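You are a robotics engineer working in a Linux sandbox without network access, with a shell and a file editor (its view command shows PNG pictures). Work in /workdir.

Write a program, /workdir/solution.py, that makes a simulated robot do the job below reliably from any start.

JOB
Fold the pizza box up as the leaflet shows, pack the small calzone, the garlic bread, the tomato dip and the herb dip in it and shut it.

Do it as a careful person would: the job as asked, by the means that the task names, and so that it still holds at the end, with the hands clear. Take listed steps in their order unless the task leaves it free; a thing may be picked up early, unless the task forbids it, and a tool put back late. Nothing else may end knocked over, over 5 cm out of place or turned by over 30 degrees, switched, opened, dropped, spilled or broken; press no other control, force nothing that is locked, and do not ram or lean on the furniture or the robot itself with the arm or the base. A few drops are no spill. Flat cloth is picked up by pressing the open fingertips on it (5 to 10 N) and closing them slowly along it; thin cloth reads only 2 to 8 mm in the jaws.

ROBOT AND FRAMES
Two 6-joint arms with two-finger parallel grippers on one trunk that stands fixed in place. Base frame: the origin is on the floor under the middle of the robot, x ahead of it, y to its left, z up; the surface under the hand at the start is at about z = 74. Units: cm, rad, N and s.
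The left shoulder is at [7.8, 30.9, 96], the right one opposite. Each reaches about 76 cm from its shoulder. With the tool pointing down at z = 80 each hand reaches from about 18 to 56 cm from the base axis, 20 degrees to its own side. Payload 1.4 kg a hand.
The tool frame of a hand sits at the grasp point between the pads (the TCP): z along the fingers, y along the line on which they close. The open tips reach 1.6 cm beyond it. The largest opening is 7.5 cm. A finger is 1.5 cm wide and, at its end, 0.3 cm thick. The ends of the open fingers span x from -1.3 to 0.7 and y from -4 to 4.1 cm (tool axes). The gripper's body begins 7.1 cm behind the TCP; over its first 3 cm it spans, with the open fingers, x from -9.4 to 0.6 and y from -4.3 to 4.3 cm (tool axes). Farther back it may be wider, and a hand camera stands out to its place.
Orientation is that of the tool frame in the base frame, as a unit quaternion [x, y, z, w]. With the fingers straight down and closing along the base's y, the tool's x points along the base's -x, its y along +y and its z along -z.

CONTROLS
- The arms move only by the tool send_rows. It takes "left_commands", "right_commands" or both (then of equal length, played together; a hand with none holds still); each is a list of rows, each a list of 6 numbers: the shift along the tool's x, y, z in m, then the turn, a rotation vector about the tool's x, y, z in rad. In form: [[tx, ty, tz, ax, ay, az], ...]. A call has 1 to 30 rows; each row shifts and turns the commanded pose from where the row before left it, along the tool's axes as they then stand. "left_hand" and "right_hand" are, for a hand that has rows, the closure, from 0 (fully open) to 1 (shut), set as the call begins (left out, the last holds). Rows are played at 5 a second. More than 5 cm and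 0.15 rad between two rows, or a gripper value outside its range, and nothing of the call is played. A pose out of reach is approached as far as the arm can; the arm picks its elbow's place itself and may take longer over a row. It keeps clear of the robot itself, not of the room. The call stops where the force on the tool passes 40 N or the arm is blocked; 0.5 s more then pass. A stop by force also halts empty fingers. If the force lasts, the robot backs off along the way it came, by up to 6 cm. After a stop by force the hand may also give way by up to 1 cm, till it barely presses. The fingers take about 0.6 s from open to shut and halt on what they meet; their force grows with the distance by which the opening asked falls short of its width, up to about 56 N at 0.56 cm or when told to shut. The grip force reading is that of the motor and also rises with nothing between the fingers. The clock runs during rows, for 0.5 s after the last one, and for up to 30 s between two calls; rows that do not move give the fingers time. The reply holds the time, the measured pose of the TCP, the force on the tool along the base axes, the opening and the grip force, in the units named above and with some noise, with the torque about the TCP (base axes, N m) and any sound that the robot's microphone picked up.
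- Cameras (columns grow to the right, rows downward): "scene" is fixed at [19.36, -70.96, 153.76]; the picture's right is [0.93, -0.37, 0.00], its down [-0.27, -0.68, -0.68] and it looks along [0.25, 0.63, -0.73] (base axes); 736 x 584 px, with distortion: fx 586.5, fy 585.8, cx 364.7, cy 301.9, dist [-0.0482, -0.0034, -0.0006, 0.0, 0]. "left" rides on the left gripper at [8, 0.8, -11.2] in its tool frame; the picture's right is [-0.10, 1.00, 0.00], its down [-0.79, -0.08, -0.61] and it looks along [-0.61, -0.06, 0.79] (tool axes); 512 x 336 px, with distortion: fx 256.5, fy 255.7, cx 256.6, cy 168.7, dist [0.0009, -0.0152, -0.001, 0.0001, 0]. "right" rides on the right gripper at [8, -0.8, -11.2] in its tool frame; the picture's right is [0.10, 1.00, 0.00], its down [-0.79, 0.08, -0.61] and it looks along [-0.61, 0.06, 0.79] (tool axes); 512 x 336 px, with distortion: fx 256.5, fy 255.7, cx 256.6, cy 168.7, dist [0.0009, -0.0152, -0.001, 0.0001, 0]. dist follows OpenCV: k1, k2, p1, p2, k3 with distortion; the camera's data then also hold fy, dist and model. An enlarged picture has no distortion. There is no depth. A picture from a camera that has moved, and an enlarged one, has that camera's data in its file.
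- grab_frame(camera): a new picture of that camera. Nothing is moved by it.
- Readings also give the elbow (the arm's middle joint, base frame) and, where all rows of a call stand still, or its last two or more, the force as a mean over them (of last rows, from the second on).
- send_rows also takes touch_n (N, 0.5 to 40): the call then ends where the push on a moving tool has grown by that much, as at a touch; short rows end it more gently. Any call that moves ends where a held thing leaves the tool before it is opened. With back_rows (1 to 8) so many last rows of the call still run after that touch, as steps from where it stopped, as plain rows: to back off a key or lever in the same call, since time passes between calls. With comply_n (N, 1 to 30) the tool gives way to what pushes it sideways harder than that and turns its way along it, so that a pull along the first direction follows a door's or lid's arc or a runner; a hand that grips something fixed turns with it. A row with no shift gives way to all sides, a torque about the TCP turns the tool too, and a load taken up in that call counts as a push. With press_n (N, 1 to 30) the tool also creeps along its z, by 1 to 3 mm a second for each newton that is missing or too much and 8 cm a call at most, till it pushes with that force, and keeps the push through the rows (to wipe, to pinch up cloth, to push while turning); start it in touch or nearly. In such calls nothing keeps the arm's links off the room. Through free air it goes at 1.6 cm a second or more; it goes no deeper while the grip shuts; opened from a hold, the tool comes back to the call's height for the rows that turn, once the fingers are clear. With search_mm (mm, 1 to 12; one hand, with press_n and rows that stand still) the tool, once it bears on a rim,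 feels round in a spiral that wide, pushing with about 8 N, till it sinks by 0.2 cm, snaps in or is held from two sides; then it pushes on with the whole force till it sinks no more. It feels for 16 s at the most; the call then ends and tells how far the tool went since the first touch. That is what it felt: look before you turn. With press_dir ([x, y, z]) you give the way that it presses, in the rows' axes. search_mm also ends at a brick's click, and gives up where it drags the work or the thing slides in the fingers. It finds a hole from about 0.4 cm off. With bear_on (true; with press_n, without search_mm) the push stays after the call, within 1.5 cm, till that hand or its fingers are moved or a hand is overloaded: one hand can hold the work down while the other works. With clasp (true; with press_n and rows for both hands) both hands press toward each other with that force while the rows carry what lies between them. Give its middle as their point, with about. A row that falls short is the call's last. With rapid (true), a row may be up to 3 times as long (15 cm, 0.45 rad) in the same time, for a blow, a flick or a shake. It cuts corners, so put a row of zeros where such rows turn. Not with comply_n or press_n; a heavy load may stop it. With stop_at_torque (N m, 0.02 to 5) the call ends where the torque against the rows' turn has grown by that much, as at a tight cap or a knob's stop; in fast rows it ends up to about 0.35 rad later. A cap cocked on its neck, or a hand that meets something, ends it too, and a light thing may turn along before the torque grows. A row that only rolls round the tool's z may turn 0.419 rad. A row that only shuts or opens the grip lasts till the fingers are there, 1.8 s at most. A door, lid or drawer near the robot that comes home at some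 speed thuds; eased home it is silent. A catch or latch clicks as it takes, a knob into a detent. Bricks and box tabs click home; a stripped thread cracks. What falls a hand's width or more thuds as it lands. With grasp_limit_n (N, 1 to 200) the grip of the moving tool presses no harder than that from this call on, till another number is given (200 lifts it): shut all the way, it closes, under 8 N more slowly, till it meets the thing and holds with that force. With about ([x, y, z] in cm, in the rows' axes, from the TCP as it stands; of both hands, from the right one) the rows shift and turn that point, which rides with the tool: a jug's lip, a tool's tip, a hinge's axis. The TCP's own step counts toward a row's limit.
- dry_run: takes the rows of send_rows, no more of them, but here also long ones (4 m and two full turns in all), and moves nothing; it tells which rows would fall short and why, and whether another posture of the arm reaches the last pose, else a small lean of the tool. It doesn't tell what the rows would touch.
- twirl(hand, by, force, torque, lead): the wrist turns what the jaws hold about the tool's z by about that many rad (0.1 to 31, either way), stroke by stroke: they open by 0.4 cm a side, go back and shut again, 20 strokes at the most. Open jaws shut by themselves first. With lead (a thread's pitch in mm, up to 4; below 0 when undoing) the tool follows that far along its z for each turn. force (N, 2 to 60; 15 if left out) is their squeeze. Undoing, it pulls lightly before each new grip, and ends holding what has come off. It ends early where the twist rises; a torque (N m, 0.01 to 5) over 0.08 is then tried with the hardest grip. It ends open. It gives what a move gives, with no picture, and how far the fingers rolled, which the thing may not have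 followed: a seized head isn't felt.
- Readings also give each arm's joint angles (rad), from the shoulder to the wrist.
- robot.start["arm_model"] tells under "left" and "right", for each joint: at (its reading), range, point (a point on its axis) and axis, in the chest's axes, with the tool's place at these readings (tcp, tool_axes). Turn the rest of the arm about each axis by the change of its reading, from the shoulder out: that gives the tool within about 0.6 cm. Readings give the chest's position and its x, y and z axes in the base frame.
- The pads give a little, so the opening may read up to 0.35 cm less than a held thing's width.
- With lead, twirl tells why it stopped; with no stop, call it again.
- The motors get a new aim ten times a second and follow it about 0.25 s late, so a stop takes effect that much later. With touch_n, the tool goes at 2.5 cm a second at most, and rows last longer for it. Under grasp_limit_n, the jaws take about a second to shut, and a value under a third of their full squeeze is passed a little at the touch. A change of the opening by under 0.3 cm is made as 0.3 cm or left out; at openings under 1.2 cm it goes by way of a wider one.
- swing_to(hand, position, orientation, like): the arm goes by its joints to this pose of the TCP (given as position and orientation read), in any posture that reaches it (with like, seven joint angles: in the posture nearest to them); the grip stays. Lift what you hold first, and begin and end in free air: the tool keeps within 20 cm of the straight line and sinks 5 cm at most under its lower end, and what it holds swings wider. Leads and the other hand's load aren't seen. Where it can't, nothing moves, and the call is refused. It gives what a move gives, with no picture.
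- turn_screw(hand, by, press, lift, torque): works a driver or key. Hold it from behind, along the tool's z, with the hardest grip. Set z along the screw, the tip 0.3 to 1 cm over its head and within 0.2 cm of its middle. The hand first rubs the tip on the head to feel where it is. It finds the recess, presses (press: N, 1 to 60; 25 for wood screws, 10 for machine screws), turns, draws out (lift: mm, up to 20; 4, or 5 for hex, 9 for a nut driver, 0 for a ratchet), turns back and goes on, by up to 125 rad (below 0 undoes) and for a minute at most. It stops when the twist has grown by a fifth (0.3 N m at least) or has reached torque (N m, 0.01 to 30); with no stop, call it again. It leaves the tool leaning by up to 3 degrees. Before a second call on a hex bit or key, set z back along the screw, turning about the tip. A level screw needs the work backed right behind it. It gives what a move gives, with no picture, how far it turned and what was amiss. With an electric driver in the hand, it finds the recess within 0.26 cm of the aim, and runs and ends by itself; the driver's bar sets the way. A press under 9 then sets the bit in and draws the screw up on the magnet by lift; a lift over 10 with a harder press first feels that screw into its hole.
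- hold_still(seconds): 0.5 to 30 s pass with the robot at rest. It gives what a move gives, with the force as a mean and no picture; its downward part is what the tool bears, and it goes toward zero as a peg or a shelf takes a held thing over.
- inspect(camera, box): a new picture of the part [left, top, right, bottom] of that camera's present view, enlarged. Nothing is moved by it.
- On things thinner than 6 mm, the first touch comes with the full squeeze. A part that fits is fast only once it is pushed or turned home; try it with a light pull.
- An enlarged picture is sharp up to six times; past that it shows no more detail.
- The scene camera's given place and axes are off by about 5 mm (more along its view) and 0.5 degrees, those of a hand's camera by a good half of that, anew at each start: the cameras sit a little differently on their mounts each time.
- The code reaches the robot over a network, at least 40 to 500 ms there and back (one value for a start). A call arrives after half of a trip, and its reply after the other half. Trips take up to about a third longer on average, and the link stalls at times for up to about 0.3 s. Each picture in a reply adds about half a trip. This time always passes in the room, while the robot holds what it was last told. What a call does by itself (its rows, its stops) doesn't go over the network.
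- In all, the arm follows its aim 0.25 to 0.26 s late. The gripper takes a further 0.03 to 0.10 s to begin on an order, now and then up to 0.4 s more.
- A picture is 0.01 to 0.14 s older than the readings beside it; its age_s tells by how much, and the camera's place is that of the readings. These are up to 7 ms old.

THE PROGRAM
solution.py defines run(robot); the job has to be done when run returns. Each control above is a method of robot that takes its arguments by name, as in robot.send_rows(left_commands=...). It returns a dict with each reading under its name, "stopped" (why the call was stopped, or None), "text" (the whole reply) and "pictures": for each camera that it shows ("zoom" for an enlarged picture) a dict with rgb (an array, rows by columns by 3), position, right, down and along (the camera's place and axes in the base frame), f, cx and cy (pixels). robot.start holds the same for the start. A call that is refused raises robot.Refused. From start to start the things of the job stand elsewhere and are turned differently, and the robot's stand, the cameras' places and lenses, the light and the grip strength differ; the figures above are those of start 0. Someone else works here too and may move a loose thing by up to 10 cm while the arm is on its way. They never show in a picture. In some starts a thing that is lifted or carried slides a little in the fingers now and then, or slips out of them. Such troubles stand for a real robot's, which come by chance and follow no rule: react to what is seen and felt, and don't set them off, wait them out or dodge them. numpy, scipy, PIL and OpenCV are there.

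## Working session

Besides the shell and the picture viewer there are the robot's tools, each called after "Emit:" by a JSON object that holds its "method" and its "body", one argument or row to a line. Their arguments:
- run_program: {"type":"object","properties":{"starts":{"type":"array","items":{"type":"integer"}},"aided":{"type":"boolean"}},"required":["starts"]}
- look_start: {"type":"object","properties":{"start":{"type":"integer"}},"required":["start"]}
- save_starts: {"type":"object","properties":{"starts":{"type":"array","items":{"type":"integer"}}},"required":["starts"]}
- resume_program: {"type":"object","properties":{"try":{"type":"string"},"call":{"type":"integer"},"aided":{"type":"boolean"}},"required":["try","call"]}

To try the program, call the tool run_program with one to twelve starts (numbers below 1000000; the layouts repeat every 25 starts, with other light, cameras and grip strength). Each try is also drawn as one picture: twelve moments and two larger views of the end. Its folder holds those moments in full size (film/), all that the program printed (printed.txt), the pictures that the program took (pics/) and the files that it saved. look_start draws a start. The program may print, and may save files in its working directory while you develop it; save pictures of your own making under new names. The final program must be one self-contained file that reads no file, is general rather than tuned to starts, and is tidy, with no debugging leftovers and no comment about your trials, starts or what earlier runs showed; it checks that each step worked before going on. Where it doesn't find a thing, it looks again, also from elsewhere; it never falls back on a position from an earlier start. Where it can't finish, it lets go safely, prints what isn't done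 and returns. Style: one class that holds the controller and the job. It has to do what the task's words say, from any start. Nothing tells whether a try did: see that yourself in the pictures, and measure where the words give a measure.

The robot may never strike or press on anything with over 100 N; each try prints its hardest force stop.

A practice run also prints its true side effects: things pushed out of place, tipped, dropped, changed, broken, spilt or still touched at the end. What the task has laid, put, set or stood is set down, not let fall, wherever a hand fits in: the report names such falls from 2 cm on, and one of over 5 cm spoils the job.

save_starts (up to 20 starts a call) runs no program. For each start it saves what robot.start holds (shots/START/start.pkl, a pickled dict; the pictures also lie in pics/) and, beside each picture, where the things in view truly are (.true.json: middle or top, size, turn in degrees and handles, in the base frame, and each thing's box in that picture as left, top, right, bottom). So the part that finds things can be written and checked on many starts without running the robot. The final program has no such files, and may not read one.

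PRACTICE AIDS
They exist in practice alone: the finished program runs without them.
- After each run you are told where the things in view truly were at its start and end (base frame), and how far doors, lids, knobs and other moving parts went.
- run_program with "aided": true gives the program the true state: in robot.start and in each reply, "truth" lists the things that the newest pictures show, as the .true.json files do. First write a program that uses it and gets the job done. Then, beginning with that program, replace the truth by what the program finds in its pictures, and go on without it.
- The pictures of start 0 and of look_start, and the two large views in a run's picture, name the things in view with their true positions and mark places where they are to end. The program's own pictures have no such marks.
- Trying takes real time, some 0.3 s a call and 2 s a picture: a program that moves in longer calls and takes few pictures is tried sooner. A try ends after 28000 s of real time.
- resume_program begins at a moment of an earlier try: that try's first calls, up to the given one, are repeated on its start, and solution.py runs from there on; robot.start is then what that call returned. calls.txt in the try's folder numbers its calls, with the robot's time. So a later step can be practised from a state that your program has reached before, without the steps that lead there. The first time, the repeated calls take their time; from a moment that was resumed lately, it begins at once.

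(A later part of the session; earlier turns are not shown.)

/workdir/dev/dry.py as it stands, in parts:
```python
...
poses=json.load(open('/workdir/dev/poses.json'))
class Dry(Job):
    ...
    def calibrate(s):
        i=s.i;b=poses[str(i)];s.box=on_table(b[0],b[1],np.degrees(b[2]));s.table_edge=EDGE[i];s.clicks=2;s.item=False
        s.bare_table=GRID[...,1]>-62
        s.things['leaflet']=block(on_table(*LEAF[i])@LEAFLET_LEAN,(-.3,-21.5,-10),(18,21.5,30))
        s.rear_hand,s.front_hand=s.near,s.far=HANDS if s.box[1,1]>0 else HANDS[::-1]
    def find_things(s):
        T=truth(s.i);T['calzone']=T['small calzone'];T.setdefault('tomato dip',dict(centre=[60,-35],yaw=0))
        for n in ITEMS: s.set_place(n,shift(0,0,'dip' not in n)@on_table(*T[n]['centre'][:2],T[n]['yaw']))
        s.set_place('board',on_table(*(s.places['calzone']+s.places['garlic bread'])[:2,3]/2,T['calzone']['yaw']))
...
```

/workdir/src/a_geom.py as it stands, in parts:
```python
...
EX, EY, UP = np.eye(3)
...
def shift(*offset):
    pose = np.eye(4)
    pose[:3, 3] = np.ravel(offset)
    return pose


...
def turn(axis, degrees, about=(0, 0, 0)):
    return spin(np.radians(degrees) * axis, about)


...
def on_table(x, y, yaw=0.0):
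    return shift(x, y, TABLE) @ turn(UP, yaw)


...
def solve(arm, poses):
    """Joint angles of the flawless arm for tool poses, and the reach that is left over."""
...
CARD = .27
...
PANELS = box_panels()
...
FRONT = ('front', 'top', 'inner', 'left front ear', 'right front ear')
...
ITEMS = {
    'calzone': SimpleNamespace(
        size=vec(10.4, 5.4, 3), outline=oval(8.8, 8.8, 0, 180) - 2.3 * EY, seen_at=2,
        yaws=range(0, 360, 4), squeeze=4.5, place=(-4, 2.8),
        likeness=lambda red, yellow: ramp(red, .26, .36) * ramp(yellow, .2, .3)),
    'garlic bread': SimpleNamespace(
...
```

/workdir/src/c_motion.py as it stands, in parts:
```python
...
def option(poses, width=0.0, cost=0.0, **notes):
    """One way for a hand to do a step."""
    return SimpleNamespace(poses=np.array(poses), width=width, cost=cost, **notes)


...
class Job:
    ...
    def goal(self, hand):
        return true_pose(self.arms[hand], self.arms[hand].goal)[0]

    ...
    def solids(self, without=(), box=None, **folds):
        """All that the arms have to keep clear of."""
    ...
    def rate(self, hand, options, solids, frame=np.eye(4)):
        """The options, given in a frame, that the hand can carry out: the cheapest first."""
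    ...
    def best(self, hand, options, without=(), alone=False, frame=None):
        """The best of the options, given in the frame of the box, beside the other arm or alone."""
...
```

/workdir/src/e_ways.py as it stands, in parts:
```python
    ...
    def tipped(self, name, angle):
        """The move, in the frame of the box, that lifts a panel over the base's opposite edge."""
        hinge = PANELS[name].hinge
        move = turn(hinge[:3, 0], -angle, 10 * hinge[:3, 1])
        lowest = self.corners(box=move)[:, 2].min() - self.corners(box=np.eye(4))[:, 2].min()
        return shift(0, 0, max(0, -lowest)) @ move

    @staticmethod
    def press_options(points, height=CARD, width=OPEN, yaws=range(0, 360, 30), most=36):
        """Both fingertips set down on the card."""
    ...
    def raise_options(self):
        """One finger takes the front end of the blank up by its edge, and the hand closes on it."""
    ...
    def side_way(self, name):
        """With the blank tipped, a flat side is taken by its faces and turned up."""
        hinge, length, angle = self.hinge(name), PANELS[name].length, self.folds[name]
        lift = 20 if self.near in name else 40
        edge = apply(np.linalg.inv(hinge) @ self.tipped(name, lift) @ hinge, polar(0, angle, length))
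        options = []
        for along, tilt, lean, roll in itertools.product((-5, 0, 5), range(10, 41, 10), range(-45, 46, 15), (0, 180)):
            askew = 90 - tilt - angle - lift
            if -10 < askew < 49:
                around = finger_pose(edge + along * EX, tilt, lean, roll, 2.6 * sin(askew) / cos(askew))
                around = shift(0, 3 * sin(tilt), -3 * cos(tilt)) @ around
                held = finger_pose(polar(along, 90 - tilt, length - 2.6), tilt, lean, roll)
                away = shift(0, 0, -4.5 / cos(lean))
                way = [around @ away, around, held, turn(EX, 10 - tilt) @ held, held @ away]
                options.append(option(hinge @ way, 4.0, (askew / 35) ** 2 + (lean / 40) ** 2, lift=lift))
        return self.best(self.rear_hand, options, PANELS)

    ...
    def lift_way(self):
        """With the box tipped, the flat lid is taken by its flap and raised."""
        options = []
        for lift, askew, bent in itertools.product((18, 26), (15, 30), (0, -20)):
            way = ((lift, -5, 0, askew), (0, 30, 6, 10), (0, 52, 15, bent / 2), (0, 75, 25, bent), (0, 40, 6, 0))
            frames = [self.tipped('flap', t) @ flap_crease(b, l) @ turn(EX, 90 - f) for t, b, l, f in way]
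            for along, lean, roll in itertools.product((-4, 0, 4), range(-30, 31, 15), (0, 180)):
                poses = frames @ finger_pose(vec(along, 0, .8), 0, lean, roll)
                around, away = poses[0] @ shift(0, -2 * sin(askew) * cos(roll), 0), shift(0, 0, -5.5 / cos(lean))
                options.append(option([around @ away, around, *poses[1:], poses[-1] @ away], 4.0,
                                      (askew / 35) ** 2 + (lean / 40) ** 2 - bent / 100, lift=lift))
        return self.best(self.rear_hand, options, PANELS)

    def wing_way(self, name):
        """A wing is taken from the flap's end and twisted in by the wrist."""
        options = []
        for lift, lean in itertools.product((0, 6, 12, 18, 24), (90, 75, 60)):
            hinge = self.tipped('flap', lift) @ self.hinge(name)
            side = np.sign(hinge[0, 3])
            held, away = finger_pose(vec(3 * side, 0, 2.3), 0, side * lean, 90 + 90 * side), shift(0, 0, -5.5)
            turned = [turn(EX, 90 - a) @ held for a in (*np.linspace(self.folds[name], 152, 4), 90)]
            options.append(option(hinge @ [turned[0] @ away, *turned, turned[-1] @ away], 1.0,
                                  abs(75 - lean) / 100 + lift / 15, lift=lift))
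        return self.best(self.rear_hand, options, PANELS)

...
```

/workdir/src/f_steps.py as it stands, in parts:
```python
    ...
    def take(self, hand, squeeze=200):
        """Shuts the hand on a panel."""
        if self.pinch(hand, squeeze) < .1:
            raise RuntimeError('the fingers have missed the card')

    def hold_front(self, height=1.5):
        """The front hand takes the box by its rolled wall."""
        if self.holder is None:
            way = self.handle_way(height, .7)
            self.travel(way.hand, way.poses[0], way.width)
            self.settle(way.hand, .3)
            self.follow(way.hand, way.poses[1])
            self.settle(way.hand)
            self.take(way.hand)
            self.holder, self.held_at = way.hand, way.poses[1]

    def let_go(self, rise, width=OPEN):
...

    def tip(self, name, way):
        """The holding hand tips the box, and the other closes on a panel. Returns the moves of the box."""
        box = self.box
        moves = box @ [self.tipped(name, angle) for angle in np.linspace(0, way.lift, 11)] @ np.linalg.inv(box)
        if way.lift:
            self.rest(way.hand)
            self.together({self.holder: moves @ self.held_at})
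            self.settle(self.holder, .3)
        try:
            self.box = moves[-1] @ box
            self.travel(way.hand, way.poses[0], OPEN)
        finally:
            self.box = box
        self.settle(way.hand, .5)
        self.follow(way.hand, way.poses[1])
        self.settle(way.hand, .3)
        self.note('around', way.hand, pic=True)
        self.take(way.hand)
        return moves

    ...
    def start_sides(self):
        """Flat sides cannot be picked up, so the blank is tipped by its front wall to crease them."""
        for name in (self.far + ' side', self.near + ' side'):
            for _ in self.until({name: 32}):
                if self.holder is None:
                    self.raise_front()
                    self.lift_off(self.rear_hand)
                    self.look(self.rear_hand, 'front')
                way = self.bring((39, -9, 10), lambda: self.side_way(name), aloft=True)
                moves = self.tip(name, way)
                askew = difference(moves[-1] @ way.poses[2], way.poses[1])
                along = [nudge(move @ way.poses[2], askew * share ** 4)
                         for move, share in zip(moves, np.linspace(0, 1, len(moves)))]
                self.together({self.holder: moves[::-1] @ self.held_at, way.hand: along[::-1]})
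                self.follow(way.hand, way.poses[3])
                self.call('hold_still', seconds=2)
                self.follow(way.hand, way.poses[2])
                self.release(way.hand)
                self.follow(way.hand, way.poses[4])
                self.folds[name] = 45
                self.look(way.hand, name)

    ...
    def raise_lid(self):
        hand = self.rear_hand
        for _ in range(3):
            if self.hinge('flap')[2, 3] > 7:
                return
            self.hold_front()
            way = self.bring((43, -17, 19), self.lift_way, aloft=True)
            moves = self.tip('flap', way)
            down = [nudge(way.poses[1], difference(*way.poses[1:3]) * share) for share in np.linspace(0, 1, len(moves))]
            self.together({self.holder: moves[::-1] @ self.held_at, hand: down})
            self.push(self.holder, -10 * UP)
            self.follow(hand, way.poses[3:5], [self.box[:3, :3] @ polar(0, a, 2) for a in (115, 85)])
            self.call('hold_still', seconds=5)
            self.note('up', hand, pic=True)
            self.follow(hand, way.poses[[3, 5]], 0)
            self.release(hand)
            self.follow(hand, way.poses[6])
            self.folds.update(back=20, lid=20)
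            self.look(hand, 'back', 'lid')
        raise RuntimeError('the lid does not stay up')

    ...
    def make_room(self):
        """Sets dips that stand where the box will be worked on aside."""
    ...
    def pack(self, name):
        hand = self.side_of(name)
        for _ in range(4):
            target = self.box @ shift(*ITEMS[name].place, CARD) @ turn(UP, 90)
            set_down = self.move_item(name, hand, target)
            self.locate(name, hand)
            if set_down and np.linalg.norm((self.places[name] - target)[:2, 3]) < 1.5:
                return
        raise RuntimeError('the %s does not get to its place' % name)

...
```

```bash
cd /workdir && cat src/b_vision.py
```

```text
# ---------------------------------------------------------------- pictures

GREY = np.float32([0, .08, .04])  # the table's tones, to which each camera's colours are set
CELL = .5
GRID = table_grid((10, -75), (90, 75), CELL)
LEAFLET_LEAN = turn(EY, 30)
LEAFLET = vec((0, -21, 0), (0, 21, 0), (0, 21, 29.7), (0, -21, 29.7))


def camera_of(picture):
    pose = shift(picture['position'])
    axes = np.transpose([picture['right'], picture['down'], picture['along']])
    pose[:3, :3] = Rotation.from_matrix(axes).as_matrix()
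    return SimpleNamespace(
        pose=pose, focus=vec(picture['f'], picture.get('fy', picture['f'])),
        middle=vec(picture['cx'], picture['cy']), dist=picture.get('dist', np.zeros(5)),
        size=picture['rgb'].shape[:2])


def tones_of(picture):
    """Logarithms of brightness, of red over blue and of red over green."""
    red, green, blue = cv2.split(np.log(cv2.GaussianBlur(np.float32(picture['rgb']), (0, 0), .8) + 12))
    return cv2.merge([green, red - blue, red - green])


def project(view, points):
    local = (points - view.pose[:3, 3]) @ view.pose[:3, :3]
    flat = np.where(local[..., 2:] > 1, local[..., :2] / local[..., 2:].clip(1), 9).clip(-9, 9)
    square = np.square(flat).sum(-1, keepdims=True).clip(max=2)
    k1, k2, p1, p2, k3 = view.dist
    stretch = np.polyval([k3, k2, k1, 1], square) + 2 * flat @ [[p2], [p1]]
    return (flat * stretch + square * (p2, p1)) * view.focus + view.middle


def sample(image, pixels):
    return cv2.remap(image, np.float32(pixels), None, cv2.INTER_LINEAR)


def ramp(values, low, high):
    return np.interp(values, (low, high), (0, 1))


def open_parts(view, bodies):
    """A mask of the picture that is 1 where no arm is in the way."""
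    pixels = np.dstack(np.meshgrid(*[np.arange(2, size, 4) for size in view.size[::-1]]))
    rays = unit(np.insert((pixels - view.middle) / view.focus, 2, 1, -1)) @ view.pose[:3, :3].T
    spots = np.vstack([body.middle[0] for body in bodies]) - view.pose[:3, 3]
    sines = (1.1 * np.hstack([body.radius for body in bodies]) + .3) / np.linalg.norm(spots, axis=1)
    spots, sines = spots[sines < .7], sines[sines < .7]
    clear = (np.float32(rays) @ np.float32(unit(spots).T / np.sqrt(1 - sines ** 2))).max(-1) < 1
    return cv2.resize(np.uint8(clear), view.size[::-1], interpolation=cv2.INTER_NEAREST)


def strewn(corners, spacing):
    """Points along the sides of a polygon, and the direction of the side at each."""
    points, ways = [], []
    for a, b in zip(corners, np.roll(corners, -1, 0)):
        count = int(np.linalg.norm(b - a) / spacing)
        points += [a + (b - a) * (k + .5) / count for k in range(count)]
        ways += [unit(b - a)] * count
    return np.array(points), np.array(ways)


def blank_edges():
    """Points on all cuts and creases: their panel, the one beyond, and the way into the panel."""
    names, rows = list(PANELS), []
    for name, panel in PANELS.items():
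        for point, along in zip(*strewn(panel.corners, .65)):
            joined = [other for other, p in PANELS.items() if p.parent and name in (other, p.parent)
                      and abs((point - p.hinge[:3, 3]) @ p.hinge[:3, 1]) < .1]
            inward = np.cross(UP, along)
            inward *= np.sign(inward @ (panel.corners.mean(0) - point))
            if joined in ([], [name]):
                rows.append((point, along, inward, names.index(name),
                             names.index(panel.parent if joined else name)))
    return [np.array(column) for column in zip(*rows)]


def rides_on(name, crease):
    return name is not None and (name == crease or rides_on(PANELS[name].parent, crease))


BLANK_EDGES = blank_edges()
CREASES = list(PANELS)[1:]
RIDES = np.array([[rides_on(name, crease) for crease in CREASES] for name in PANELS])


def card_depths(poses, eye, points):
    """How far from the eye the rays to the points meet each panel."""
    rays, depths = unit(points - eye), []
    for pose, panel in zip(poses, PANELS.values()):
        start, ways = apply(np.linalg.inv(pose), eye), rays @ pose[:3, :3]
        depth = (CARD / 2 - start[2]) / (ways[:, 2] + 1e-9)
        hull = cv2.convexHull(np.float32(panel.corners[:, :2]))[:, 0]
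        outward = (np.roll(hull, -1, 0) - hull) @ [[0, -1], [1, 0]]
        inside = ((start + ways * depth[:, None])[:, :2] @ outward.T < (hull * outward).sum(1)).all(1)
        depths.append(np.where(inside & (depth > 0), depth, np.inf))
    return np.array(depths)


def box_edges(state, eye, unsure=()):
    """The edges that a box (x, y, yaw and the creases' angles) shows to an eye.

    across points away from the card and square to the line of sight; slopes tell how far
    an edge moves that way with each part of the state; bare edges have no card behind them.
    """
    named = panel_poses(on_table(*state[:3]), dict(zip(CREASES, state[3:])))
    poses = np.array([named[name] for name in PANELS])
    *flat, panel, beyond = BLANK_EDGES
    points, along, inward = np.einsum('nij,knj->kni', poses[panel, :3, :3], flat)
    points = points + poses[panel, :3, 3]
    onward = -np.einsum('nij,nj->ni', poses[beyond, :3, :3], flat[2])

    def dot(a, b):
        return np.sum(a * b, 1, keepdims=True)

    across = unit(np.cross(along, eye - points))
    across *= np.where(dot(across, inward) > 0, -1, 1)
    face, other = [poses[k, :3, 2] * np.sign(dot(poses[k, :3, 2], eye - points)) for k in (panel, beyond)]
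    creased = (panel != beyond)[:, None]
    spread = creased & (dot(across, onward) > 0)
    points = points + CARD / 2 * across * np.select(
        [spread, creased], [dot(face + other, across) / (1 + dot(face, other)).clip(1), 1],
        abs(dot(face, across)))
    depths, each = card_depths(poses, eye, points), np.arange(len(points))
    depths[panel, each] = depths[beyond, each] = np.inf
    shown = depths.min(0) > np.linalg.norm(points - eye, axis=1) - .3
    shown &= ~(spread & (dot(face, other) > cos(25)))[:, 0]
    shown &= ~RIDES[panel][:, np.isin(CREASES, unsure)].any(1)
    hinges = np.array([poses[0]] + [named[name] @ PANELS[name].hinge for name in CREASES])
    axes = np.radians(np.vstack([UP, -hinges[1:, :3, 0]]))
    turns = np.cross(points, across) @ axes.T + across @ np.cross(hinges[:, :3, 3], axes).T
    turns[:, 1:] *= RIDES[panel]
    bare = np.isinf(card_depths(poses, eye, points + .5 * across).min(0))
    return part_of(SimpleNamespace(points=points, along=along, across=across, panel=panel, bare=bare,
                                   slopes=np.c_[across[:, :2], turns]), shown)


def outline_edges(corners, state, eye):
    """The same for a rigid outline that stands on the table at x, y and yaw."""
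    corners = apply(on_table(*state), corners)
    points, along = strewn(corners, .8)
    across = unit(np.cross(along, eye - points))
    turns = np.radians(np.cross(points - state, across)[:, 2])
    return SimpleNamespace(points=points, along=along, across=across, slopes=np.c_[across[:, :2], turns],
                           panel=np.full(len(points), -1), bare=np.zeros(len(points), bool))


def part_of(edges, keep):
    return SimpleNamespace(**{key: value[keep] for key, value in vars(edges).items()})


def in_sight(view, edges):
    """The edges that lie in the open parts of a picture, with their slopes in pixels."""
    edges.pixels = project(view, edges.points)
    edges = part_of(edges, sample(view.open, [[(0, 0), *edges.pixels]])[0, 1:] > 0)
    rays = edges.points - view.pose[:3, 3]
    edges.lengthwise = (project(view, edges.points + .01 * edges.along) - edges.pixels) * 100
    edges.normal = unit(edges.lengthwise @ [[0, 1], [-1, 0]])
    scale = 100 * np.sum((project(view, edges.points + .01 * edges.across) - edges.pixels)
                         * edges.normal, 1, keepdims=True)
    edges.normal *= np.sign(scale)
    edges.slopes = abs(scale) * edges.slopes
    edges.camera_slopes = -abs(scale) * np.c_[edges.across, np.cross(rays, edges.across)]
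    edges.weight = np.minimum(np.linalg.norm(edges.lengthwise, axis=1) / 7, 1)
    return edges


def steps_near(view, edges, reach):
    """For each edge point, the likeliest steps of tone across it: where, and how telling."""
    offsets = np.arange(-reach - 3, reach + 4)
    line = edges.pixels[:, None] + offsets[:, None] * edges.normal[:, None]
    tones = np.array([sample(view.tones, line + k * unit(edges.lengthwise)[:, None]) for k in (-2.5, 0, 2.5)])
    falls = (tones[:, :, 1:-3, :2] - tones[:, :, 3:-1, :2]) * (1, 1.5)
    strength = np.linalg.norm(falls.mean(0), axis=-1)
    before, here, after = strength[:, :-2], strength[:, 1:-1], strength[:, 2:]
    straight = here ** 2 / (np.square(falls).sum(-1).mean(0)[:, 1:-1] + 1e-9)
    telling = (here > before) * (here >= after) * straight ** 4 * here ** 2 / (here ** 2 + .07 ** 2)
    clear, brown = sample(view.open, line), tones.mean(0)[..., 1]
    inner, outer = brown[:, 1:-5], brown[:, 6:]

    fitting = np.where(edges.bare[:, None], .4 + .6 * ramp(inner - outer, .04, .2), .7 * ramp(outer, .2, .35))
    telling *= clear[:, :-6] * clear[:, 6:] * np.where(edges.panel[:, None] < 0, 1, fitting * ramp(inner, .2, .35))
    places = offsets[3:-3] + (after - before) / (4 * here - 2 * before - 2 * after).clip(1e-6)
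    best = np.argsort(-telling, 1)[:, :5]
    return np.take_along_axis(places.clip(-99, 99), best, 1), np.take_along_axis(telling, best, 1)


def align(views, shape, guess, spread, tries=1):
    """Fits the edges of a shape to pictures; each camera may give as far as its doubt allows."""
    count, random = len(guess), np.random.default_rng(0)
    spread = np.concatenate([spread] + [view.doubt for view in views])
    best = np.zeros(len(spread))
    for blurs, starts in (((9, 6, 4, 2.5, 1.6), tries), ((3, 2, 1.4), 1), ((1.4, 1.2), 1)):
        parts = []
        for k, view in enumerate(views):
            own = slice(count + 6 * k, count + 6 * k + 6)
            view = SimpleNamespace(**{**vars(view), 'pose': nudge(view.pose, (best * spread)[own])})
            edges = in_sight(view, shape(guess + (best * spread)[:count], view.pose[:3, 3]))
            if len(edges.points):
                slopes = np.zeros((len(edges.points), len(spread)))
                slopes[:, :count], slopes[:, own] = edges.slopes, edges.camera_slopes
                slopes *= spread
                reach = 2 * blurs[0] + (starts > 1) * min(2 * np.linalg.norm(slopes, axis=1).max(), 50)
                parts.append((slopes, *steps_near(view, edges, int(reach)), edges.weight, edges.panel, edges.bare))
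        if not parts:
            return SimpleNamespace(state=guess, cameras=np.zeros((len(views), 6)), score=0,
                                   variance=np.diag(spread ** 2), seen=np.zeros(len(PANELS)), met=np.zeros(len(PANELS)))
        slopes, places, telling, weight, panel, bare = map(np.concatenate, zip(*parts))
        moves = random.normal(size=(starts, len(spread))) * (np.arange(starts) > 0)[:, None]
        for blur in blurs:
            misses = places - (moves @ slopes.T)[..., None]
            merits = telling * np.exp(-.5 * np.square(misses / blur))
            miss, merit = np.take_along_axis(misses, merits.argmax(2)[..., None], 2), merits.max(2)
            pulls = slopes.T * (merit * weight)[:, None] / (2 * blur ** 2)
            firmness = pulls @ slopes + np.eye(len(spread))
            moves += np.linalg.solve(firmness, pulls @ miss - (best + moves)[..., None])[..., 0]
        scores = (merit - np.where(bare, .35, .15)) @ weight - np.square(best + moves).sum(1) / 2
        best, merit, firmness = best + moves[scores.argmax()], merit[scores.argmax()], firmness[scores.argmax()]
    return SimpleNamespace(
        state=guess + (best * spread)[:count], cameras=(best * spread)[count:].reshape(-1, 6),
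        score=scores.max(), variance=np.linalg.inv(firmness) * np.outer(spread, spread),
        seen=np.bincount(panel.clip(0), weight * np.where(bare, 1, .5), len(PANELS)),
        met=np.bincount(panel.clip(0), weight * merit, len(PANELS)))


def from_above(view, points=GRID):
    """The tones that a picture shows at a grid of points; NaN where it does not show them."""
    pixels = project(view, points)
    return np.where(sample(view.open, pixels)[..., None], sample(view.tones, pixels), np.nan)


def merged(maps):
    return np.nansum(maps, 0) / np.isfinite(maps).sum(0).clip(1)


def best_places(evidence, grid, polygons, yaws, rim):
    """For each yaw, where on the grid a shape holds most evidence and a rim around it least."""
    cell = grid[1, 0, 0] - grid[0, 0, 0]
    half = int((max(np.linalg.norm(polygon, axis=1).max() for polygon in polygons) + rim) / cell) + 1
    places = []
    for yaw in yaws:
        mask = np.zeros((2 * half + 1,) * 2, np.float32)
        for polygon in polygons:
            corners = apply(turn(UP, yaw), polygon)[:, 1::-1] / cell + half
            cv2.fillPoly(mask, [np.int32(16 * corners)], 1, shift=4)
        around = cv2.dilate(mask, np.ones((3, 3)), iterations=round(rim / cell)) - mask
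        scores = cv2.filter2D(np.float32(evidence), -1, mask / mask.sum() - around / around.sum())
        x, y, _ = grid[np.unravel_index(scores.argmax(), scores.shape)]
        places.append((scores.max(), x, y, yaw))
    return sorted(places, reverse=True)


def brownness(tones):
    return ramp(tones[..., 1], .2, .42)


def find_blank(views):
    evidence = merged([brownness(from_above(view)) - .5 for view in views])
    places = best_places(evidence, GRID, [panel.corners for panel in PANELS.values()], range(-180, 180, 5), 2)
    flat = np.zeros(len(CREASES))
    fits = [align(views, box_edges, np.r_[place[1:], flat], np.r_[2, 2, 4, flat + .01], 60)
            for place in places[:6]]
    return max(fits, key=lambda fit: fit.score)


def find_item(views, item, grid):
    """How well the item is seen, and its x, y and yaw, if it lies on the grid's plane."""
    maps = []
    for view in views:
        tones = from_above(view, grid + item.seen_at * UP)
        maps.append(item.likeness(tones[..., 2], tones[..., 1] - tones[..., 2]))
    return best_places(merged(maps), grid, [item.outline], item.yaws, 1)[0]


def find_leaflet(views):
    def shape(state, eye):
        return outline_edges(apply(LEAFLET_LEAN, LEAFLET), state, eye)

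    fits = [align(views, shape, vec(*guess), vec(4, 5, 7), 25)
            for guess in itertools.product((55, 62, 69, 76), (-18, -9, 0, 9, 18), (-7, 7))]
    return max(fits, key=lambda fit: fit.score)


def find_table(views):
    """In which cells of the grid the grey table top is bare, and the x at which it begins."""
    maps = []
    for tones in map(from_above, views):
        grey = (abs(tones[..., 1] - GREY[1]) < .12) & (tones[..., 0] > merged(tones[..., 0].ravel()) - .35)
        maps.append(np.where(np.isnan(tones[..., 0]), np.nan, grey))
    profile = merged(np.hstack(maps).T)[GRID[:, 0, 0] < 42]
    rises = np.convolve(profile, np.repeat([1, -1], 4), 'valid')
    return merged(maps) > .3, GRID[rises.argmax() + 4, 0, 0]


def track_box(views, state, unsure, range_=2.0):
    """Finds the box near where it was, and the angles of the creases that are unsure."""
    open_ = np.r_[[False] * 3, np.isin(CREASES, unsure)]
    spread = np.r_[range_ * vec(1, 1, 2.5), np.where(state[3:] > 5, 3, .7)]
    fit = align(views, lambda *both: box_edges(*both, unsure), state, spread, int(20 * range_))
    spread = np.where(open_, 9, np.r_[.3, .3, 1, spread[3:]])
    for name in unsure * min(len(unsure), 2):
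        chosen = np.arange(len(state)) == 3 + CREASES.index(name)
        state = np.where(open_, fit.state, np.r_[fit.state[:3], state[3:]])
        fits = [align(views, box_edges, np.where(chosen, angle, state), spread, 8)
                for angle in (*state[chosen], *range(5, 110, 20))]
        fit = max(fits, key=lambda fit: fit.score)
    return fit
```

```bash
cd /workdir && cat dev/dev.py dev/dry.py dev/build.py dev/vis.py dev/lays.py dev/r.sh
```

```text
import pickle, base64, time, traceback, zlib
np.set_printoptions(precision=2, suppress=True, linewidth=200)
TRUE_NAME = {'front wall': 'front', 'wall top': 'top', 'inner wall': 'inner', 'back wall': 'back', 'lid flap': 'flap',
             'left lid wing': 'left wing', 'right lid wing': 'right wing', 'small calzone': 'calzone'}
def short(n): return ''.join(w[0] for w in n.split()) if ' ' in n else n[:2]
SENT, VIEWS = [], {}
class Dev(Job):
    def __init__(s, robot):
        s.f = open('log.txt', 'w'); s.pics = []; s.truth = {}; s.marks = {}; s.calls = 0; s.shown = {}; s.done = []; s.gauge = None; s.tt = -1
        if STATE:
            s.__dict__.update(pickle.loads(zlib.decompress(base64.b64decode(STATE)))); s.robot = robot; s.shown = {}
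        else:
            Job.__init__(s, robot); s.keys = set(robot.start); s.absorb(robot.start)
        s.t0 = time.time()
    def P(s, *a): print(*[' '.join(str(o).split()).replace('[ ', '[') for o in a], file=s.f, flush=True)
    def absorb(s, r):
        for t in r.get('truth', []):
            n = t['name'].replace('pizza box ', ''); s.truth[TRUE_NAME.get(n, n)] = dict(t, t=s.calls)
        if 'truth' in r: s.tt = s.calls
    def call(s, control, **a):
        r = Job.call(s, control, **a); s.calls += 1; s.absorb(r)
        if r.get('pictures'): s.pics.append((s.calls, r['pictures'], {k: v for k, v in s.reading.items() if k not in ('pictures', 'truth', 'text')}, dict(s.truth)))
        if control != 'dry_run':
            for k in r:
                if k not in s.keys and not any(w in k for w in ('allow a turn', 'mean force', 'taken', 'times', 'so far')): s.P('!!', s.calls, k, r[k])
            if r.get('stopped'): s.P('!!', s.calls, r['stopped'][:90])
        elif 'fall short' in r['text']: s.P('!! DRY', r['text'][:300])
        return r
    def mark(s, name):
        s.done.append(name)
        s.marks[name] = pickle.dumps({k: v for k, v in s.__dict__.items() if k not in ('f', 'pics', 'marks', 'robot')})
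        s.P('== %s: call %d, %.0f s, real %.0f' % (name, s.calls, s.reading['time_s'], time.time() - s.t0))
    def note(s, tag, hand=None, pic=False):
        out = [tag]
        if pic and s.truth: s.call('grab_frame', camera=hand); out.append(s.calls)
        if hand:
            B = np.linalg.inv(s.box); p = apply(B @ s.pose(hand), TIP * UP); g = apply(B @ s.goal(hand), TIP * UP)
            out += [hand[0], p.round(1), 'e', (p - g).round(1), 'F', (B[:3, :3] @ s.reading[hand + '_wrist_force']).astype(int), 'w%.2f' % s.reading[hand + '_grip_width']]
        for n, t in s.truth.items():
            if 'now' in t and abs(s.shown.get(n, 0) - t['now']) > 3: out.append('%s=%.0f' % (short(n), t['now'])); s.shown[n] = t['now']
        s.P(' ', *out)
    def tracked(s, fit, names):
        out = ['look', s.calls, '%.2f' % (fit.met.sum() / max(1, fit.seen.sum())), fit.state[:3].round(1)]
        VIEWS[s.calls]['look'] = (s.state(), names, fit.state)
        if s.gauge is not None:
            T = s.gauge @ s.true_box(); e = fit.state[:3] - (*T[:2, 3], yaw_of(T)); e[2] = (e[2] + 180) % 360 - 180
            if abs(e / (.35, .35, 1.2)).max() > 1: out += ['ERR', e.round(1)]
        for n, a in zip(CREASES, fit.state[3:]):
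            t = s.truth.get(n); t = t['now'] if t and t['t'] > s.calls - 4 else None
            if n in names or (t is not None and abs(t - a) > 6): out.append('%s=%.0f%s' % (short(n), a, '' if t is None else '(%.0f)' % t))
            if t is not None: s.shown[n] = t
        if names or len(out) > 4 or fit.met.sum() < .65 * fit.seen.sum(): s.P(*out)
    def send(s, aims, **k):
        Job.send(s, aims, **k)
        for h in aims: a = s.arms[h]; SENT.append((s.calls, h, [f.name for f in traceback.extract_stack()[-4:-1]], np.array(aims[h]), a.goal, a.lead, a.trim, a.force, s.joints(h), s.reading[h + '_wrist_force'], s.reading[h + '_grip_width']))
    def travel(s, hand, *a, **k):
        Job.travel(s, hand, *a, **k); e = 1000 * (s.joints(hand) - s.arms[hand].goal)
        if abs(e).max() > 70: s.P('travel miss', hand, e.round())
    def true_box(s):
        t = s.truth; c = np.array(t['pizza box']['centre']); now = t['pizza box']['t']
        L = {'left side': (-9.65, 0), 'right side': (9.65, 0), 'front': (0, -10.18), 'back': (0, 10.17)}
        z = sum(complex(*(np.array(t[n]['pivot']) - c)[:2]) * complex(*v).conjugate() for n, v in L.items() if n in t and t[n]['t'] == now)
        return on_table(c[0], c[1], np.degrees(np.angle(z + 100 * np.exp(1j * np.radians(t['pizza box']['yaw'])))))
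    def calibrate(s):
        Job.calibrate(s)
        if s.truth: s.gauge = s.box @ np.linalg.inv(s.true_box())
    def view(s, *a, **k):
        v = Job.view(s, *a, **k); VIEWS[s.calls] = {k: x for k, x in vars(v).items() if k not in ('tones', 'open')}
        VIEWS[s.calls].update(open=np.packbits(v.open), cast=s.casts[v.camera] + np.float32(0)); v.call = s.calls
        return v
def run(robot):
    s = Dev(robot)
    try:
        for k, (what, step) in enumerate(s.steps()):
            name = step.args[0].split()[0] if hasattr(step, 'args') else step.__name__
            if name not in s.done: step(); s.mark(name)
            if name == LAST: break
    except Exception:
        tb = traceback.format_exc().split('\n'); s.P('FAIL', s.calls, [l.split(' in ')[-1] + ':' + l.split('line ')[1].split(',')[0] for l in tb if 'File' in l][1:], tb[-2])
        s.call('grab_frame', camera='scene'); s.note('end')
    finally:
        for n, o in (('views', VIEWS), ('sent', SENT), ('marks', s.marks), ('pics', s.pics)): pickle.dump(o, open(n + '.pkl', 'wb'))
# kinematic dry run of all steps on layouts (no physics, truth instead of vision): dry.py 0 1 2
exec(open('/workdir/dev/lays.py').read())
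import traceback
EDGE=[25,18,17,17,21,21,19,25,30,22,25,25,30,25,21,29,29,27,19,31,25,25,23,30,24]
EDGE[22]=30.5;EDGE[23]=25;EDGE[24]=24
LEAF=[(63.5,-8,2),(63.5,-17,13),(60.4,2,1),(61.5,-5,-4),(65,-1.5,-5),(61,4.6,3),(61,-15,8),(69,-17,13),(65.6,6.6,-10),(71.4,-6,-8),(66.7,10.5,-11),(70,2,0),(71.5,-5,5),(68.6,6,-4),(60.4,13,9),(75.7,17,9),(76.5,4.6,1),(67,-10,-8),(64.7,-15.6,1),(70.5,-15,2),(62.3,-9.7,4),(68.8,10.5,-12),(72,-9,-7),(64.3,-5,-13),(61.3,6,-1)]
poses=json.load(open('/workdir/dev/poses.json'))
class Dry(Job):
    def P(s,*a):
        if a[0]=='place': s.out.append('%.0f,%.0f,%.0f:%s'%(*a[1],a[2][5:]))
        if a[0]=='carry': s.out.append('%s z%.0f'%(a[1][:2],a[3].max()))
    def note(s,*a,**k): pass
    def call(s,*a,**k): return {}
    def send(s,aims,**k):
        for h in aims:
            q=np.zeros(7);q[JOINTS]=s.arms[h].goal;s.reading[h+'_joint angles']=q
            s.reading[h+'_grip_width']=max(4.8 if s.item else .9,s.arms[h].width)
    def look(s,hand,*names): s.rest(hand)
    def view(s,*a): pass
    def spot(s,name,v): return s.places[name]
    def locate(s,name,hand): s.vantages(hand,[s.places[name][:3,3]],(24,34),300)
    def move_item(s,*a):
        s.item=True;r=Job.move_item(s,*a);s.item=False;return r
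    def calibrate(s):
        i=s.i;b=poses[str(i)];s.box=on_table(b[0],b[1],np.degrees(b[2]));s.table_edge=EDGE[i];s.clicks=2;s.item=False
        s.bare_table=GRID[...,1]>-62
        s.things['leaflet']=block(on_table(*LEAF[i])@LEAFLET_LEAN,(-.3,-21.5,-10),(18,21.5,30))
        s.rear_hand,s.front_hand=s.near,s.far=HANDS if s.box[1,1]>0 else HANDS[::-1]
    def find_things(s):
        T=truth(s.i);T['calzone']=T['small calzone'];T.setdefault('tomato dip',dict(centre=[60,-35],yaw=0))
        for n in ITEMS: s.set_place(n,shift(0,0,'dip' not in n)@on_table(*T[n]['centre'][:2],T[n]['yaw']))
        s.set_place('board',on_table(*(s.places['calzone']+s.places['garlic bread'])[:2,3]/2,T['calzone']['yaw']))
for i in map(int,sys.argv[1:]):
    s=Dry(SimpleNamespace(start=pickle.load(open(f'/workdir/shots/{i}/start.pkl','rb'))));s.i=i;s.out=[];t=time.time()
    try:
        for w,st in s.steps(): st()
    except Exception:
        tb=traceback.format_exc().split('\n');s.out.append('FAIL '+' '.join([l.split(' in ')[-1] for l in tb if 'File' in l][1:])+' '+tb[-2][-60:])
    print(i,*s.out,'%.0fs'%(time.time()-t),flush=True)
# usage: build.py LASTSTEP [rundir-prefix mark]
import sys,glob,pickle,base64,zlib
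src=''.join(open(f).read() for f in sorted(glob.glob('/workdir/src/[a-y]_*.py')))
state=''
if len(sys.argv)>2:
    d=sorted(glob.glob('/workdir/runs/%s*'%sys.argv[2]))[0];m=pickle.load(open(d+'/marks.pkl','rb'))[sys.argv[3]]
    state=base64.b64encode(zlib.compress(m)).decode();print(d,'call',pickle.loads(m)['calls'])
open('/workdir/solution.py','w').write(src+'\nLAST=%r\n'%sys.argv[1]+open('/workdir/dev/dev.py').read()+'\nSTATE=%r\n'%state)
# offline helpers
import sys,glob,pickle,json,time
sys.path.insert(0,'/workdir/dev')
from mont import mont
exec(''.join(open(f).read() for f in sorted(glob.glob('/workdir/src/[a-y]_*.py'))))
np.set_printoptions(precision=2, suppress=True, linewidth=200)
def rundir(r): return glob.glob('/workdir/runs/%s*'%r)[0]
def draw(view,rgb,state,cam=np.zeros(6),shape=None,k=1):
    v=SimpleNamespace(**{**vars(view),'pose':nudge(view.pose,cam)})
    e=in_sight(v,(shape or box_edges)(state,v.pose[:3,3]))
    im=rgb.copy(); im[view.open==0,2]=np.minimum(im[view.open==0,2],195)+60
    im=cv2.resize(im,None,fx=k,fy=k,interpolation=cv2.INTER_CUBIC)
    for p,b in zip(e.pixels,e.bare): cv2.circle(im,np.round((p+.5)*k-.5).astype(int).tolist(),1,(0,255,0) if b else (0,0,255),-1)
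    return im
def load(d,mark=None):
    M=pickle.load(open(d+'/marks.pkl','rb'));J=Job.__new__(Job);J.P=print
    if M: J.__dict__.update(pickle.loads(M[mark or list(M)[-1]]))
    W=pickle.load(open(d+'/views.pkl','rb'));V=[]
    for c,p,r,T in pickle.load(open(d+'/pics.pkl','rb')):
        if c in W:
            v=SimpleNamespace(**W[c]);p=list(p.values())[0];v.rgb=p['rgb'];v.tones=tones_of(p)-v.cast
            v.open=np.unpackbits(v.open)[:v.size[0]*v.size[1]].reshape(v.size);v.call,v.reading,v.truth=c,r,T;V.append(v)
    return J,V
exec(open('/workdir/dev/vis.py').read())
def truth(i):
    T={}
    for c in('scene','left','right'):
        for t in json.load(open(f'/workdir/shots/{i}/pics/000_{c}.true.json'))['things']: T[t['name']]=t
    return T
#!/bin/bash
cd /workdir; d=$(ls -d runs/* | tail -1); grep -v '^ *[~^]*$' $d/log.txt; tail -1 $d/calls.txt; dev/last.sh ${1:-4} ${2:-400} $3 >/dev/null
```

```bash
cd /workdir && python3 - <<'E'
import re
p='src/e_ways.py';s=open(p).read()
s=s.replace("""(askew / 35) ** 2 + (lean / 40) ** 2, lift=lift))
        return self.best(self.rear_hand, options, PANELS)""","""(askew / 35) ** 2 + (lean / 40) ** 2, lift=lift))
        return self.best_aloft(name, options)""")
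s=s.replace("""- bent / 100, lift=lift))
        return self.best(self.rear_hand, options, PANELS)""","""- bent / 100, lift=lift))
        return self.best_aloft('flap', options)""")
s=s.replace("""+ lift / 15, lift=lift))
        return self.best(self.rear_hand, options, PANELS)""","""+ lift / 15, lift=lift))
        return self.best_aloft('flap', options)""")
s=s.replace('''    @staticmethod
    def press_options(''','''    def best_aloft(self, name, options):
        """The rear hand's best option, where the front hand tips the box to lift a panel for it."""
        way = self.best(self.rear_hand, options, PANELS)
        tips = [self.tipped(name, angle) for angle in np.linspace(0, way.lift, 11)]
        way.moves = self.box @ tips @ np.linalg.inv(self.box)
        holding = option(way.moves[::10] @ self.goal(self.front_hand))
        way.cost += self.best(self.front_hand, [holding], PANELS, alone=True, frame=np.eye(4)).cost
        return way

    @staticmethod
    def press_options(''')
open(p,'w').write(s)
p='src/f_steps.py';s=open(p).read()
s=s.replace('''    def tip(self, name, way):
        """The holding hand tips the box, and the other closes on a panel. Returns the moves of the box."""
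        box = self.box
        moves = box @ [self.tipped(name, angle) for angle in np.linspace(0, way.lift, 11)] @ np.linalg.inv(box)
''','''    def take_aloft(self, way):
        """The holding hand tips the box, and the other closes on a panel."""
        box, moves = self.box, way.moves
''')
s=s.replace('''        self.take(way.hand)
        return moves
''','''        self.take(way.hand)
''')
s=s.replace("""                moves = self.tip(name, way)
""","""                self.take_aloft(way)
                moves = way.moves
""")
s=s.replace("""            moves = self.tip('flap', way)
""","""            self.take_aloft(way)
            moves = way.moves
""")
s=s.replace("self.tip('flap', way)","self.take_aloft(way)")
s=s.replace("""            target = self.box @ shift(*ITEMS[name].place, CARD) @ turn(UP, 90)
""","""            facing = self.box @ turn(UP, 180 * (self.front_hand == 'left'))
            target = facing @ shift(*ITEMS[name].place, CARD) @ turn(UP, 90)
""")
open(p,'w').write(s)
E
export OMP_NUM_THREADS=1 OPENBLAS_NUM_THREADS=1
(python3 dev/dry.py 0 1 2 3 > /tmp/a.txt &  python3 dev/dry.py 22 5 12 19 > /tmp/b.txt; wait); cat /tmp/a.txt /tmp/b.txt
```

```text
0 he z5 to z5 42,-9,14:2.5 42,-14,-10:5.4 39,-9,10:1.4 39,-3,21:1.0 39,-3,21:1.0 FAIL fold_back_ears sweep travel RuntimeError: the left hand finds no way 12s
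1 42,-12,10:2.9 FAIL start_sides bring best_place there is no place for the box where the hands can work on it 3s
2 to z5 42,-12,14:2.8 FAIL start_sides bring best_place there is no place for the box where the hands can work on it 4s
3 to z5 39,-9,10:2.0 42,-4,-14:5.5 39,-9,10:1.4 39,-3,21:1.0 39,-3,21:1.0 FAIL fold_back_ears sweep travel RuntimeError: the left hand finds no way 11s
22 45,9,158:4.0 44,9,174:2.4 42,9,170:3.0 44,3,159:1.9 44,3,163:1.7 44,3,160:0.9 44,3,160:1.1 43,12,161:1.4 43,17,161:0.0 44,18,163:0.9 43,10,167:0.6 43,12,167:0.8 ca z10 ga z10 FAIL pack move_item move_item carrying_way best RuntimeError: the right hand cannot get at its work 16s
5 he z5 to z5 42,-9,14:2.5 42,-16,-6:6.8 39,-9,10:1.4 39,-3,21:1.0 39,-3,21:1.0 FAIL fold_back_ears sweep travel RuntimeError: the left hand finds no way 13s
12 42,-12,14:2.8 44,-12,2:2.8 42,-12,14:2.0 42,-10,13:3.1 42,-10,13:2.2 42,-10,12:1.9 42,-10,12:1.4 43,-12,19:1.4 43,-17,19:0.0 44,-20,17:0.8 43,-10,13:0.6 43,-12,13:0.8 FAIL pack move_item move_item carrying_way best RuntimeError: the left hand cannot get at its work 14s
19 42,-9,6:4.3 42,-9,2:3.7 42,-9,6:3.5 45,-0,21:3.5 44,-3,17:1.7 45,-6,20:1.4 45,-6,20:1.4 43,-14,11:1.5 43,-17,15:0.2 44,-20,17:0.8 43,-10,13:0.6 43,-12,13:0.8 FAIL pack move_item move_item carrying_way best RuntimeError: the left hand cannot get at its work 11s
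```

```bash
cd /workdir && grep -n "def " dev/old_steps2.py && sed -n '/def start_side/,/def /p' dev/old_steps2.py | head -70; sed -n '/def side_options/,/def /p' dev/old_steps2.py | head -50
```

```text
4:    def hinge(self, name):
9:    def press_options(points):
15:    def raise_options(self):
30:    def crease_options(self, name, places, lift=0, end=143):
49:    def overbend_options(self, name, places):
62:    def overbend(self, name, work):
77:    def tipped(self, name, angle):
83:    def flatten_options(self):
92:    def ear_options(self, name):
109:    def roll_options(self):
118:    def choose(self, what, holds, works):
124:    def press(self, way, newtons=22):
129:    def lift_off(self, way):
135:    def raise_front(self):
173:    def carry(self, hand, target):
180:    def let_go(self, hand, rise):
184:    def crease(self, name, work):
217:    def fold_ear(self, name, hand, seconds=2):
237:    def roll_front(self):
```

```bash
cd /workdir && sed -n '30,48p;77,82p;184,216p' dev/old_steps2.py; cat dev/x4.py
```

```text
    def crease_options(self, name, places, lift=0, end=143):
        """A panel is taken by its faces and turned about its crease, with the blank tipped by lift."""
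        hinge, length, angle = self.hinge(name), PANELS[name].length, self.folds.get(name, 0)
        edge = apply(np.linalg.inv(hinge) @ self.tipped(name, lift) @ hinge, polar(0, angle, length))
        options = []
        for along, tilt, lean, roll in itertools.product(
                places, range(0, 41, 10), range(-45, 46, 15), (0, 180)):
            askew = 90 - tilt - angle - lift
            if -10 < askew < 50 and (tilt or not lift):
                aside = 2.6 * sin(askew) / cos(askew)
                around = finger_pose(edge + along * EX, tilt, lean, roll, aside)
                around = shift(0, 3 * sin(tilt), -3 * cos(tilt)) @ around
                held = finger_pose(polar(along, 90 - tilt, length - 2.6), tilt, lean, roll)
                turned = [turn(EX, 90 - tilt - a) @ held for a in np.linspace(90 - tilt, end, 4)]
                free = turn(EX, 90 - tilt - max(.6 * end, 90 - tilt)) @ held
                options.append(option(hinge @ [around @ shift(0, 0, -4.5 / cos(lean)), around, *turned, free, free @ shift(0, 0, -4.5 / cos(lean))],
                                      4.0, (askew / 35) ** 2 + (lean / 40) ** 2, tilt=tilt, lean=lean, along=along, lift=lift))
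        return options

    def tipped(self, name, angle):
        """The move, in the frame of the box, that lifts a side or wing over the opposite edge."""
        way = np.sign(PANELS[name].hinge[0, 3])
        low = polar(0, self.folds.get('left side' if way > 0 else 'right side', 0) - angle, 4.87)
        return shift(0, 0, max(0, -low[2])) @ turn(EY, -way * angle, (-9.65 * way, 0, 0))

    def crease(self, name, work):
        hand, other = work.hand, OTHER[work.hand]
        if work.lift:
            grasp = np.linalg.inv(self.box) @ self.goal(other)
            tips = self.box @ np.array([self.tipped(name, a) for a in np.linspace(0, work.lift, 12)])
            self.together({other: tips @ grasp})
            self.settle(other, .3)
            self.note('tipped', other, name)
            box, self.box = self.box, tips[-1]
        self.travel(hand, work.poses[0], OPEN)
        if work.lift:
            self.box = box
        self.follow(hand, work.poses[1])
        self.settle(hand, .3)
        self.call('grab_frame', camera=hand)
        self.note('around', hand, name)
        self.grip(hand, 0, rows=3)
        self.note('shut', hand, name)
        if work.lift:
            step = difference(tips[-1] @ np.linalg.inv(self.box) @ work.poses[2], work.poses[1])
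            way = [nudge(tip @ np.linalg.inv(self.box) @ work.poses[2], step * share ** 4)
                   for tip, share in zip(tips, np.linspace(0, 1, len(tips)))]
            self.together({other: tips[::-1] @ grasp, hand: way[::-1]})
        else:
            self.follow(hand, work.poses[2])
        self.note('down', hand, name)
        self.follow(hand, work.poses[3:6], 0 if work.lift else -4 * UP)
        self.note('over', hand, name)
        self.follow(hand, [work.poses[4], work.poses[3], work.poses[6]], 0)
        self.release(hand)
        self.follow(hand, work.poses[7])
        self.note('free', hand, name)

def begin(s):
    s.use_cal(CAL); s.cheat(False); s.front_hand, s.rear_hand = 'right', 'left'; s.table_edge = 25.5
    s.things['leaflet'] = block(on_table(64.4, -7, -3) @ turn(EY, 20), (0, -22, 0), (3, 22, 35))
    for n, size in (('tomato dip', (2.5, 2.5, 3)), ('herb dip', (2.5, 2.5, 3)), ('small calzone', (5.2, 2.7, 4)), ('garlic bread', (5.2, 2.3, 3.4))):
        t = s.truth[n]; s.things[n] = block(on_table(*t['centre'][:2], t['yaw']), (-size[0], -size[1], 0), size)
    s.rest('left'); s.rest('right')
def front(s):
    s.raise_front(); s.cheat()
    s.carry('right', on_table(39, -9, 10)); s.cheat(); s.note('carried', 'right')
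def sides(s):
    for name, lift in (('right side', 40), ('left side', 20)):
        ways = s.rate('left', s.crease_options(name, (-5, 0, 5), lift, 80), s.solids(PANELS), s.box)
        cost, w = s.best_beside(ways, s.body('right')); s.P('---', name, len(ways), cost, w.along, w.tilt, w.lean)
        s.crease(name, w); s.folds[name] = 50; s.rest('left'); s.cheat(); s.note('seen')
def flat(s):
    s.let_go('right', 9); s.cheat(); s.note('let go')
    hold = s.rate('right', s.flatten_options(), s.solids(FRONT), s.box)[0]
    s.travel(hold.hand, hold.poses[0], 0); s.follow(hold.hand, hold.poses[1:], pace=1.2); s.push('right', -8 * UP); s.note('flat', 'right')
    s.lift_off(hold); s.folds['front'] = 15; s.rest('right'); s.cheat(); s.note('seen')
def over(s):
    for name in ('right side', 'left side'):
        ways = sorted([w for h in HANDS for w in s.rate(h, s.crease_options(name, (-5, 0, 5)), s.solids([n for n in PANELS if n.startswith(name[:4])]), s.box)], key=lambda w: w.cost)
        w = ways[0]; s.P('---', name, len(ways), w.hand, w.cost, w.along, w.tilt, w.lean)
        s.crease(name, w); s.folds[name] = 83; s.rest(w.hand); s.cheat(); s.note('seen')
STEPS = [begin, front, sides, flat, over]
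```

```bash
cd /workdir && export OMP_NUM_THREADS=1 OPENBLAS_NUM_THREADS=1 && sed -i 's/^for i in map(int,sys.argv\[1:\]):/def make(i):\n    s=Dry(SimpleNamespace(start=pickle.load(open(f"\/workdir\/shots\/{i}\/start.pkl","rb"))));s.i=i;s.out=[];return s\nfor i in map(int,sys.argv[1:]):/' dev/dry.py && cat > /tmp/t.py <<'E'
exec(open('/workdir/dev/dry.py').read())
s=make(0);s.calibrate();s.find_things();s.make_room()
a=s.arms['right'];print(a.low,a.high)
W=s.rate('right',s.raise_options(),s.solids(FRONT),s.box)
box=s.box
for w in W[:12]:
    g=np.linalg.inv(box)@w.poses[-1]
    s.folds['front']=w.angle
    T=on_table(39,-9,10)
    q,sp=solve(a,[T@g,T@s.tipped('right side',40)@g,T@s.tipped('left side',20)@g])
    print('%.1f'%w.cost,g[:3,3],g[:3,2],g[:3,0],'J4',q[:,3],'J5',q[:,4],'J6',q[:,5])
E
python3 /tmp/t.py
```

```text
[-2.58 -1.54  0.03 -1.54  0.03 -2.06] [3.02 2.06 3.05 1.54 3.11 2.06]
0.0 [ -1.5  -10.98   4.67] [ 0.    0.17 -0.98] [-1.  0. -0.] J4 [ 0.72 -0.01  1.47] J5 [1.4  1.43 1.39] J6 [0.03 0.04 0.02]
0.0 [  1.5  -10.98   4.67] [ 0.    0.17 -0.98] [-1.  0. -0.] J4 [0.8  0.07 1.63] J5 [1.4  1.42 1.39] J6 [0.03 0.03 0.02]
0.3 [ -1.78 -10.97   4.64] [ 0.17  0.17 -0.97] [-0.98  0.03 -0.17] J4 [ 0.46 -0.3   1.19] J5 [1.4  1.44 1.4 ] J6 [0.06 0.06 0.05]
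0.3 [  1.22 -10.97   4.64] [ 0.17  0.17 -0.97] [-0.98  0.03 -0.17] J4 [ 0.52 -0.21  1.26] J5 [1.4  1.43 1.4 ] J6 [0.06 0.06 0.05]
1.0 [ -1.5  -10.18   4.73] [ 0.  0. -1.] [-1.  0. -0.] J4 [0.74 0.02 1.5 ] J5 [1.57 1.71 1.54] J6 [0.12 0.16 0.1 ]
1.0 [  1.5  -10.18   4.73] [ 0.  0. -1.] [-1.  0. -0.] J4 [0.82 0.1  1.68] J5 [1.57 1.69 1.54] J6 [0.11 0.15 0.09]
1.3 [ -2.05 -10.96   4.57] [ 0.34  0.16 -0.93] [-0.94  0.06 -0.34] J4 [ 0.18 -0.69  0.93] J5 [1.42 1.46 1.41] J6 [0.09 0.09 0.09]
1.3 [ -1.78 -10.18   4.71] [ 0.17 -0.   -0.98] [-0.98  0.   -0.17] J4 [ 0.48 -0.26  1.22] J5 [1.59 1.75 1.55] J6 [0.13 0.16 0.11]
1.3 [  0.95 -10.96   4.57] [ 0.34  0.16 -0.93] [-0.94  0.06 -0.34] J4 [ 0.23 -0.56  0.97] J5 [1.42 1.45 1.41] J6 [0.09 0.09 0.08]
1.3 [  1.22 -10.18   4.71] [ 0.17 -0.   -0.98] [-0.98  0.   -0.17] J4 [ 0.55 -0.18  1.29] J5 [1.59 1.74 1.55] J6 [0.12 0.14 0.1 ]
2.3 [ -2.05 -10.18   4.64] [ 0.34 -0.   -0.94] [-0.94  0.   -0.34] J4 [ 0.22 -0.63  0.96] J5 [1.62 1.81 1.57] J6 [0.14 0.14 0.12]
2.3 [  0.95 -10.18   4.64] [ 0.34 -0.   -0.94] [-0.94  0.   -0.34] J4 [ 0.27 -0.52  1.  ] J5 [1.62 1.78 1.57] J6 [0.13 0.12 0.11]
```

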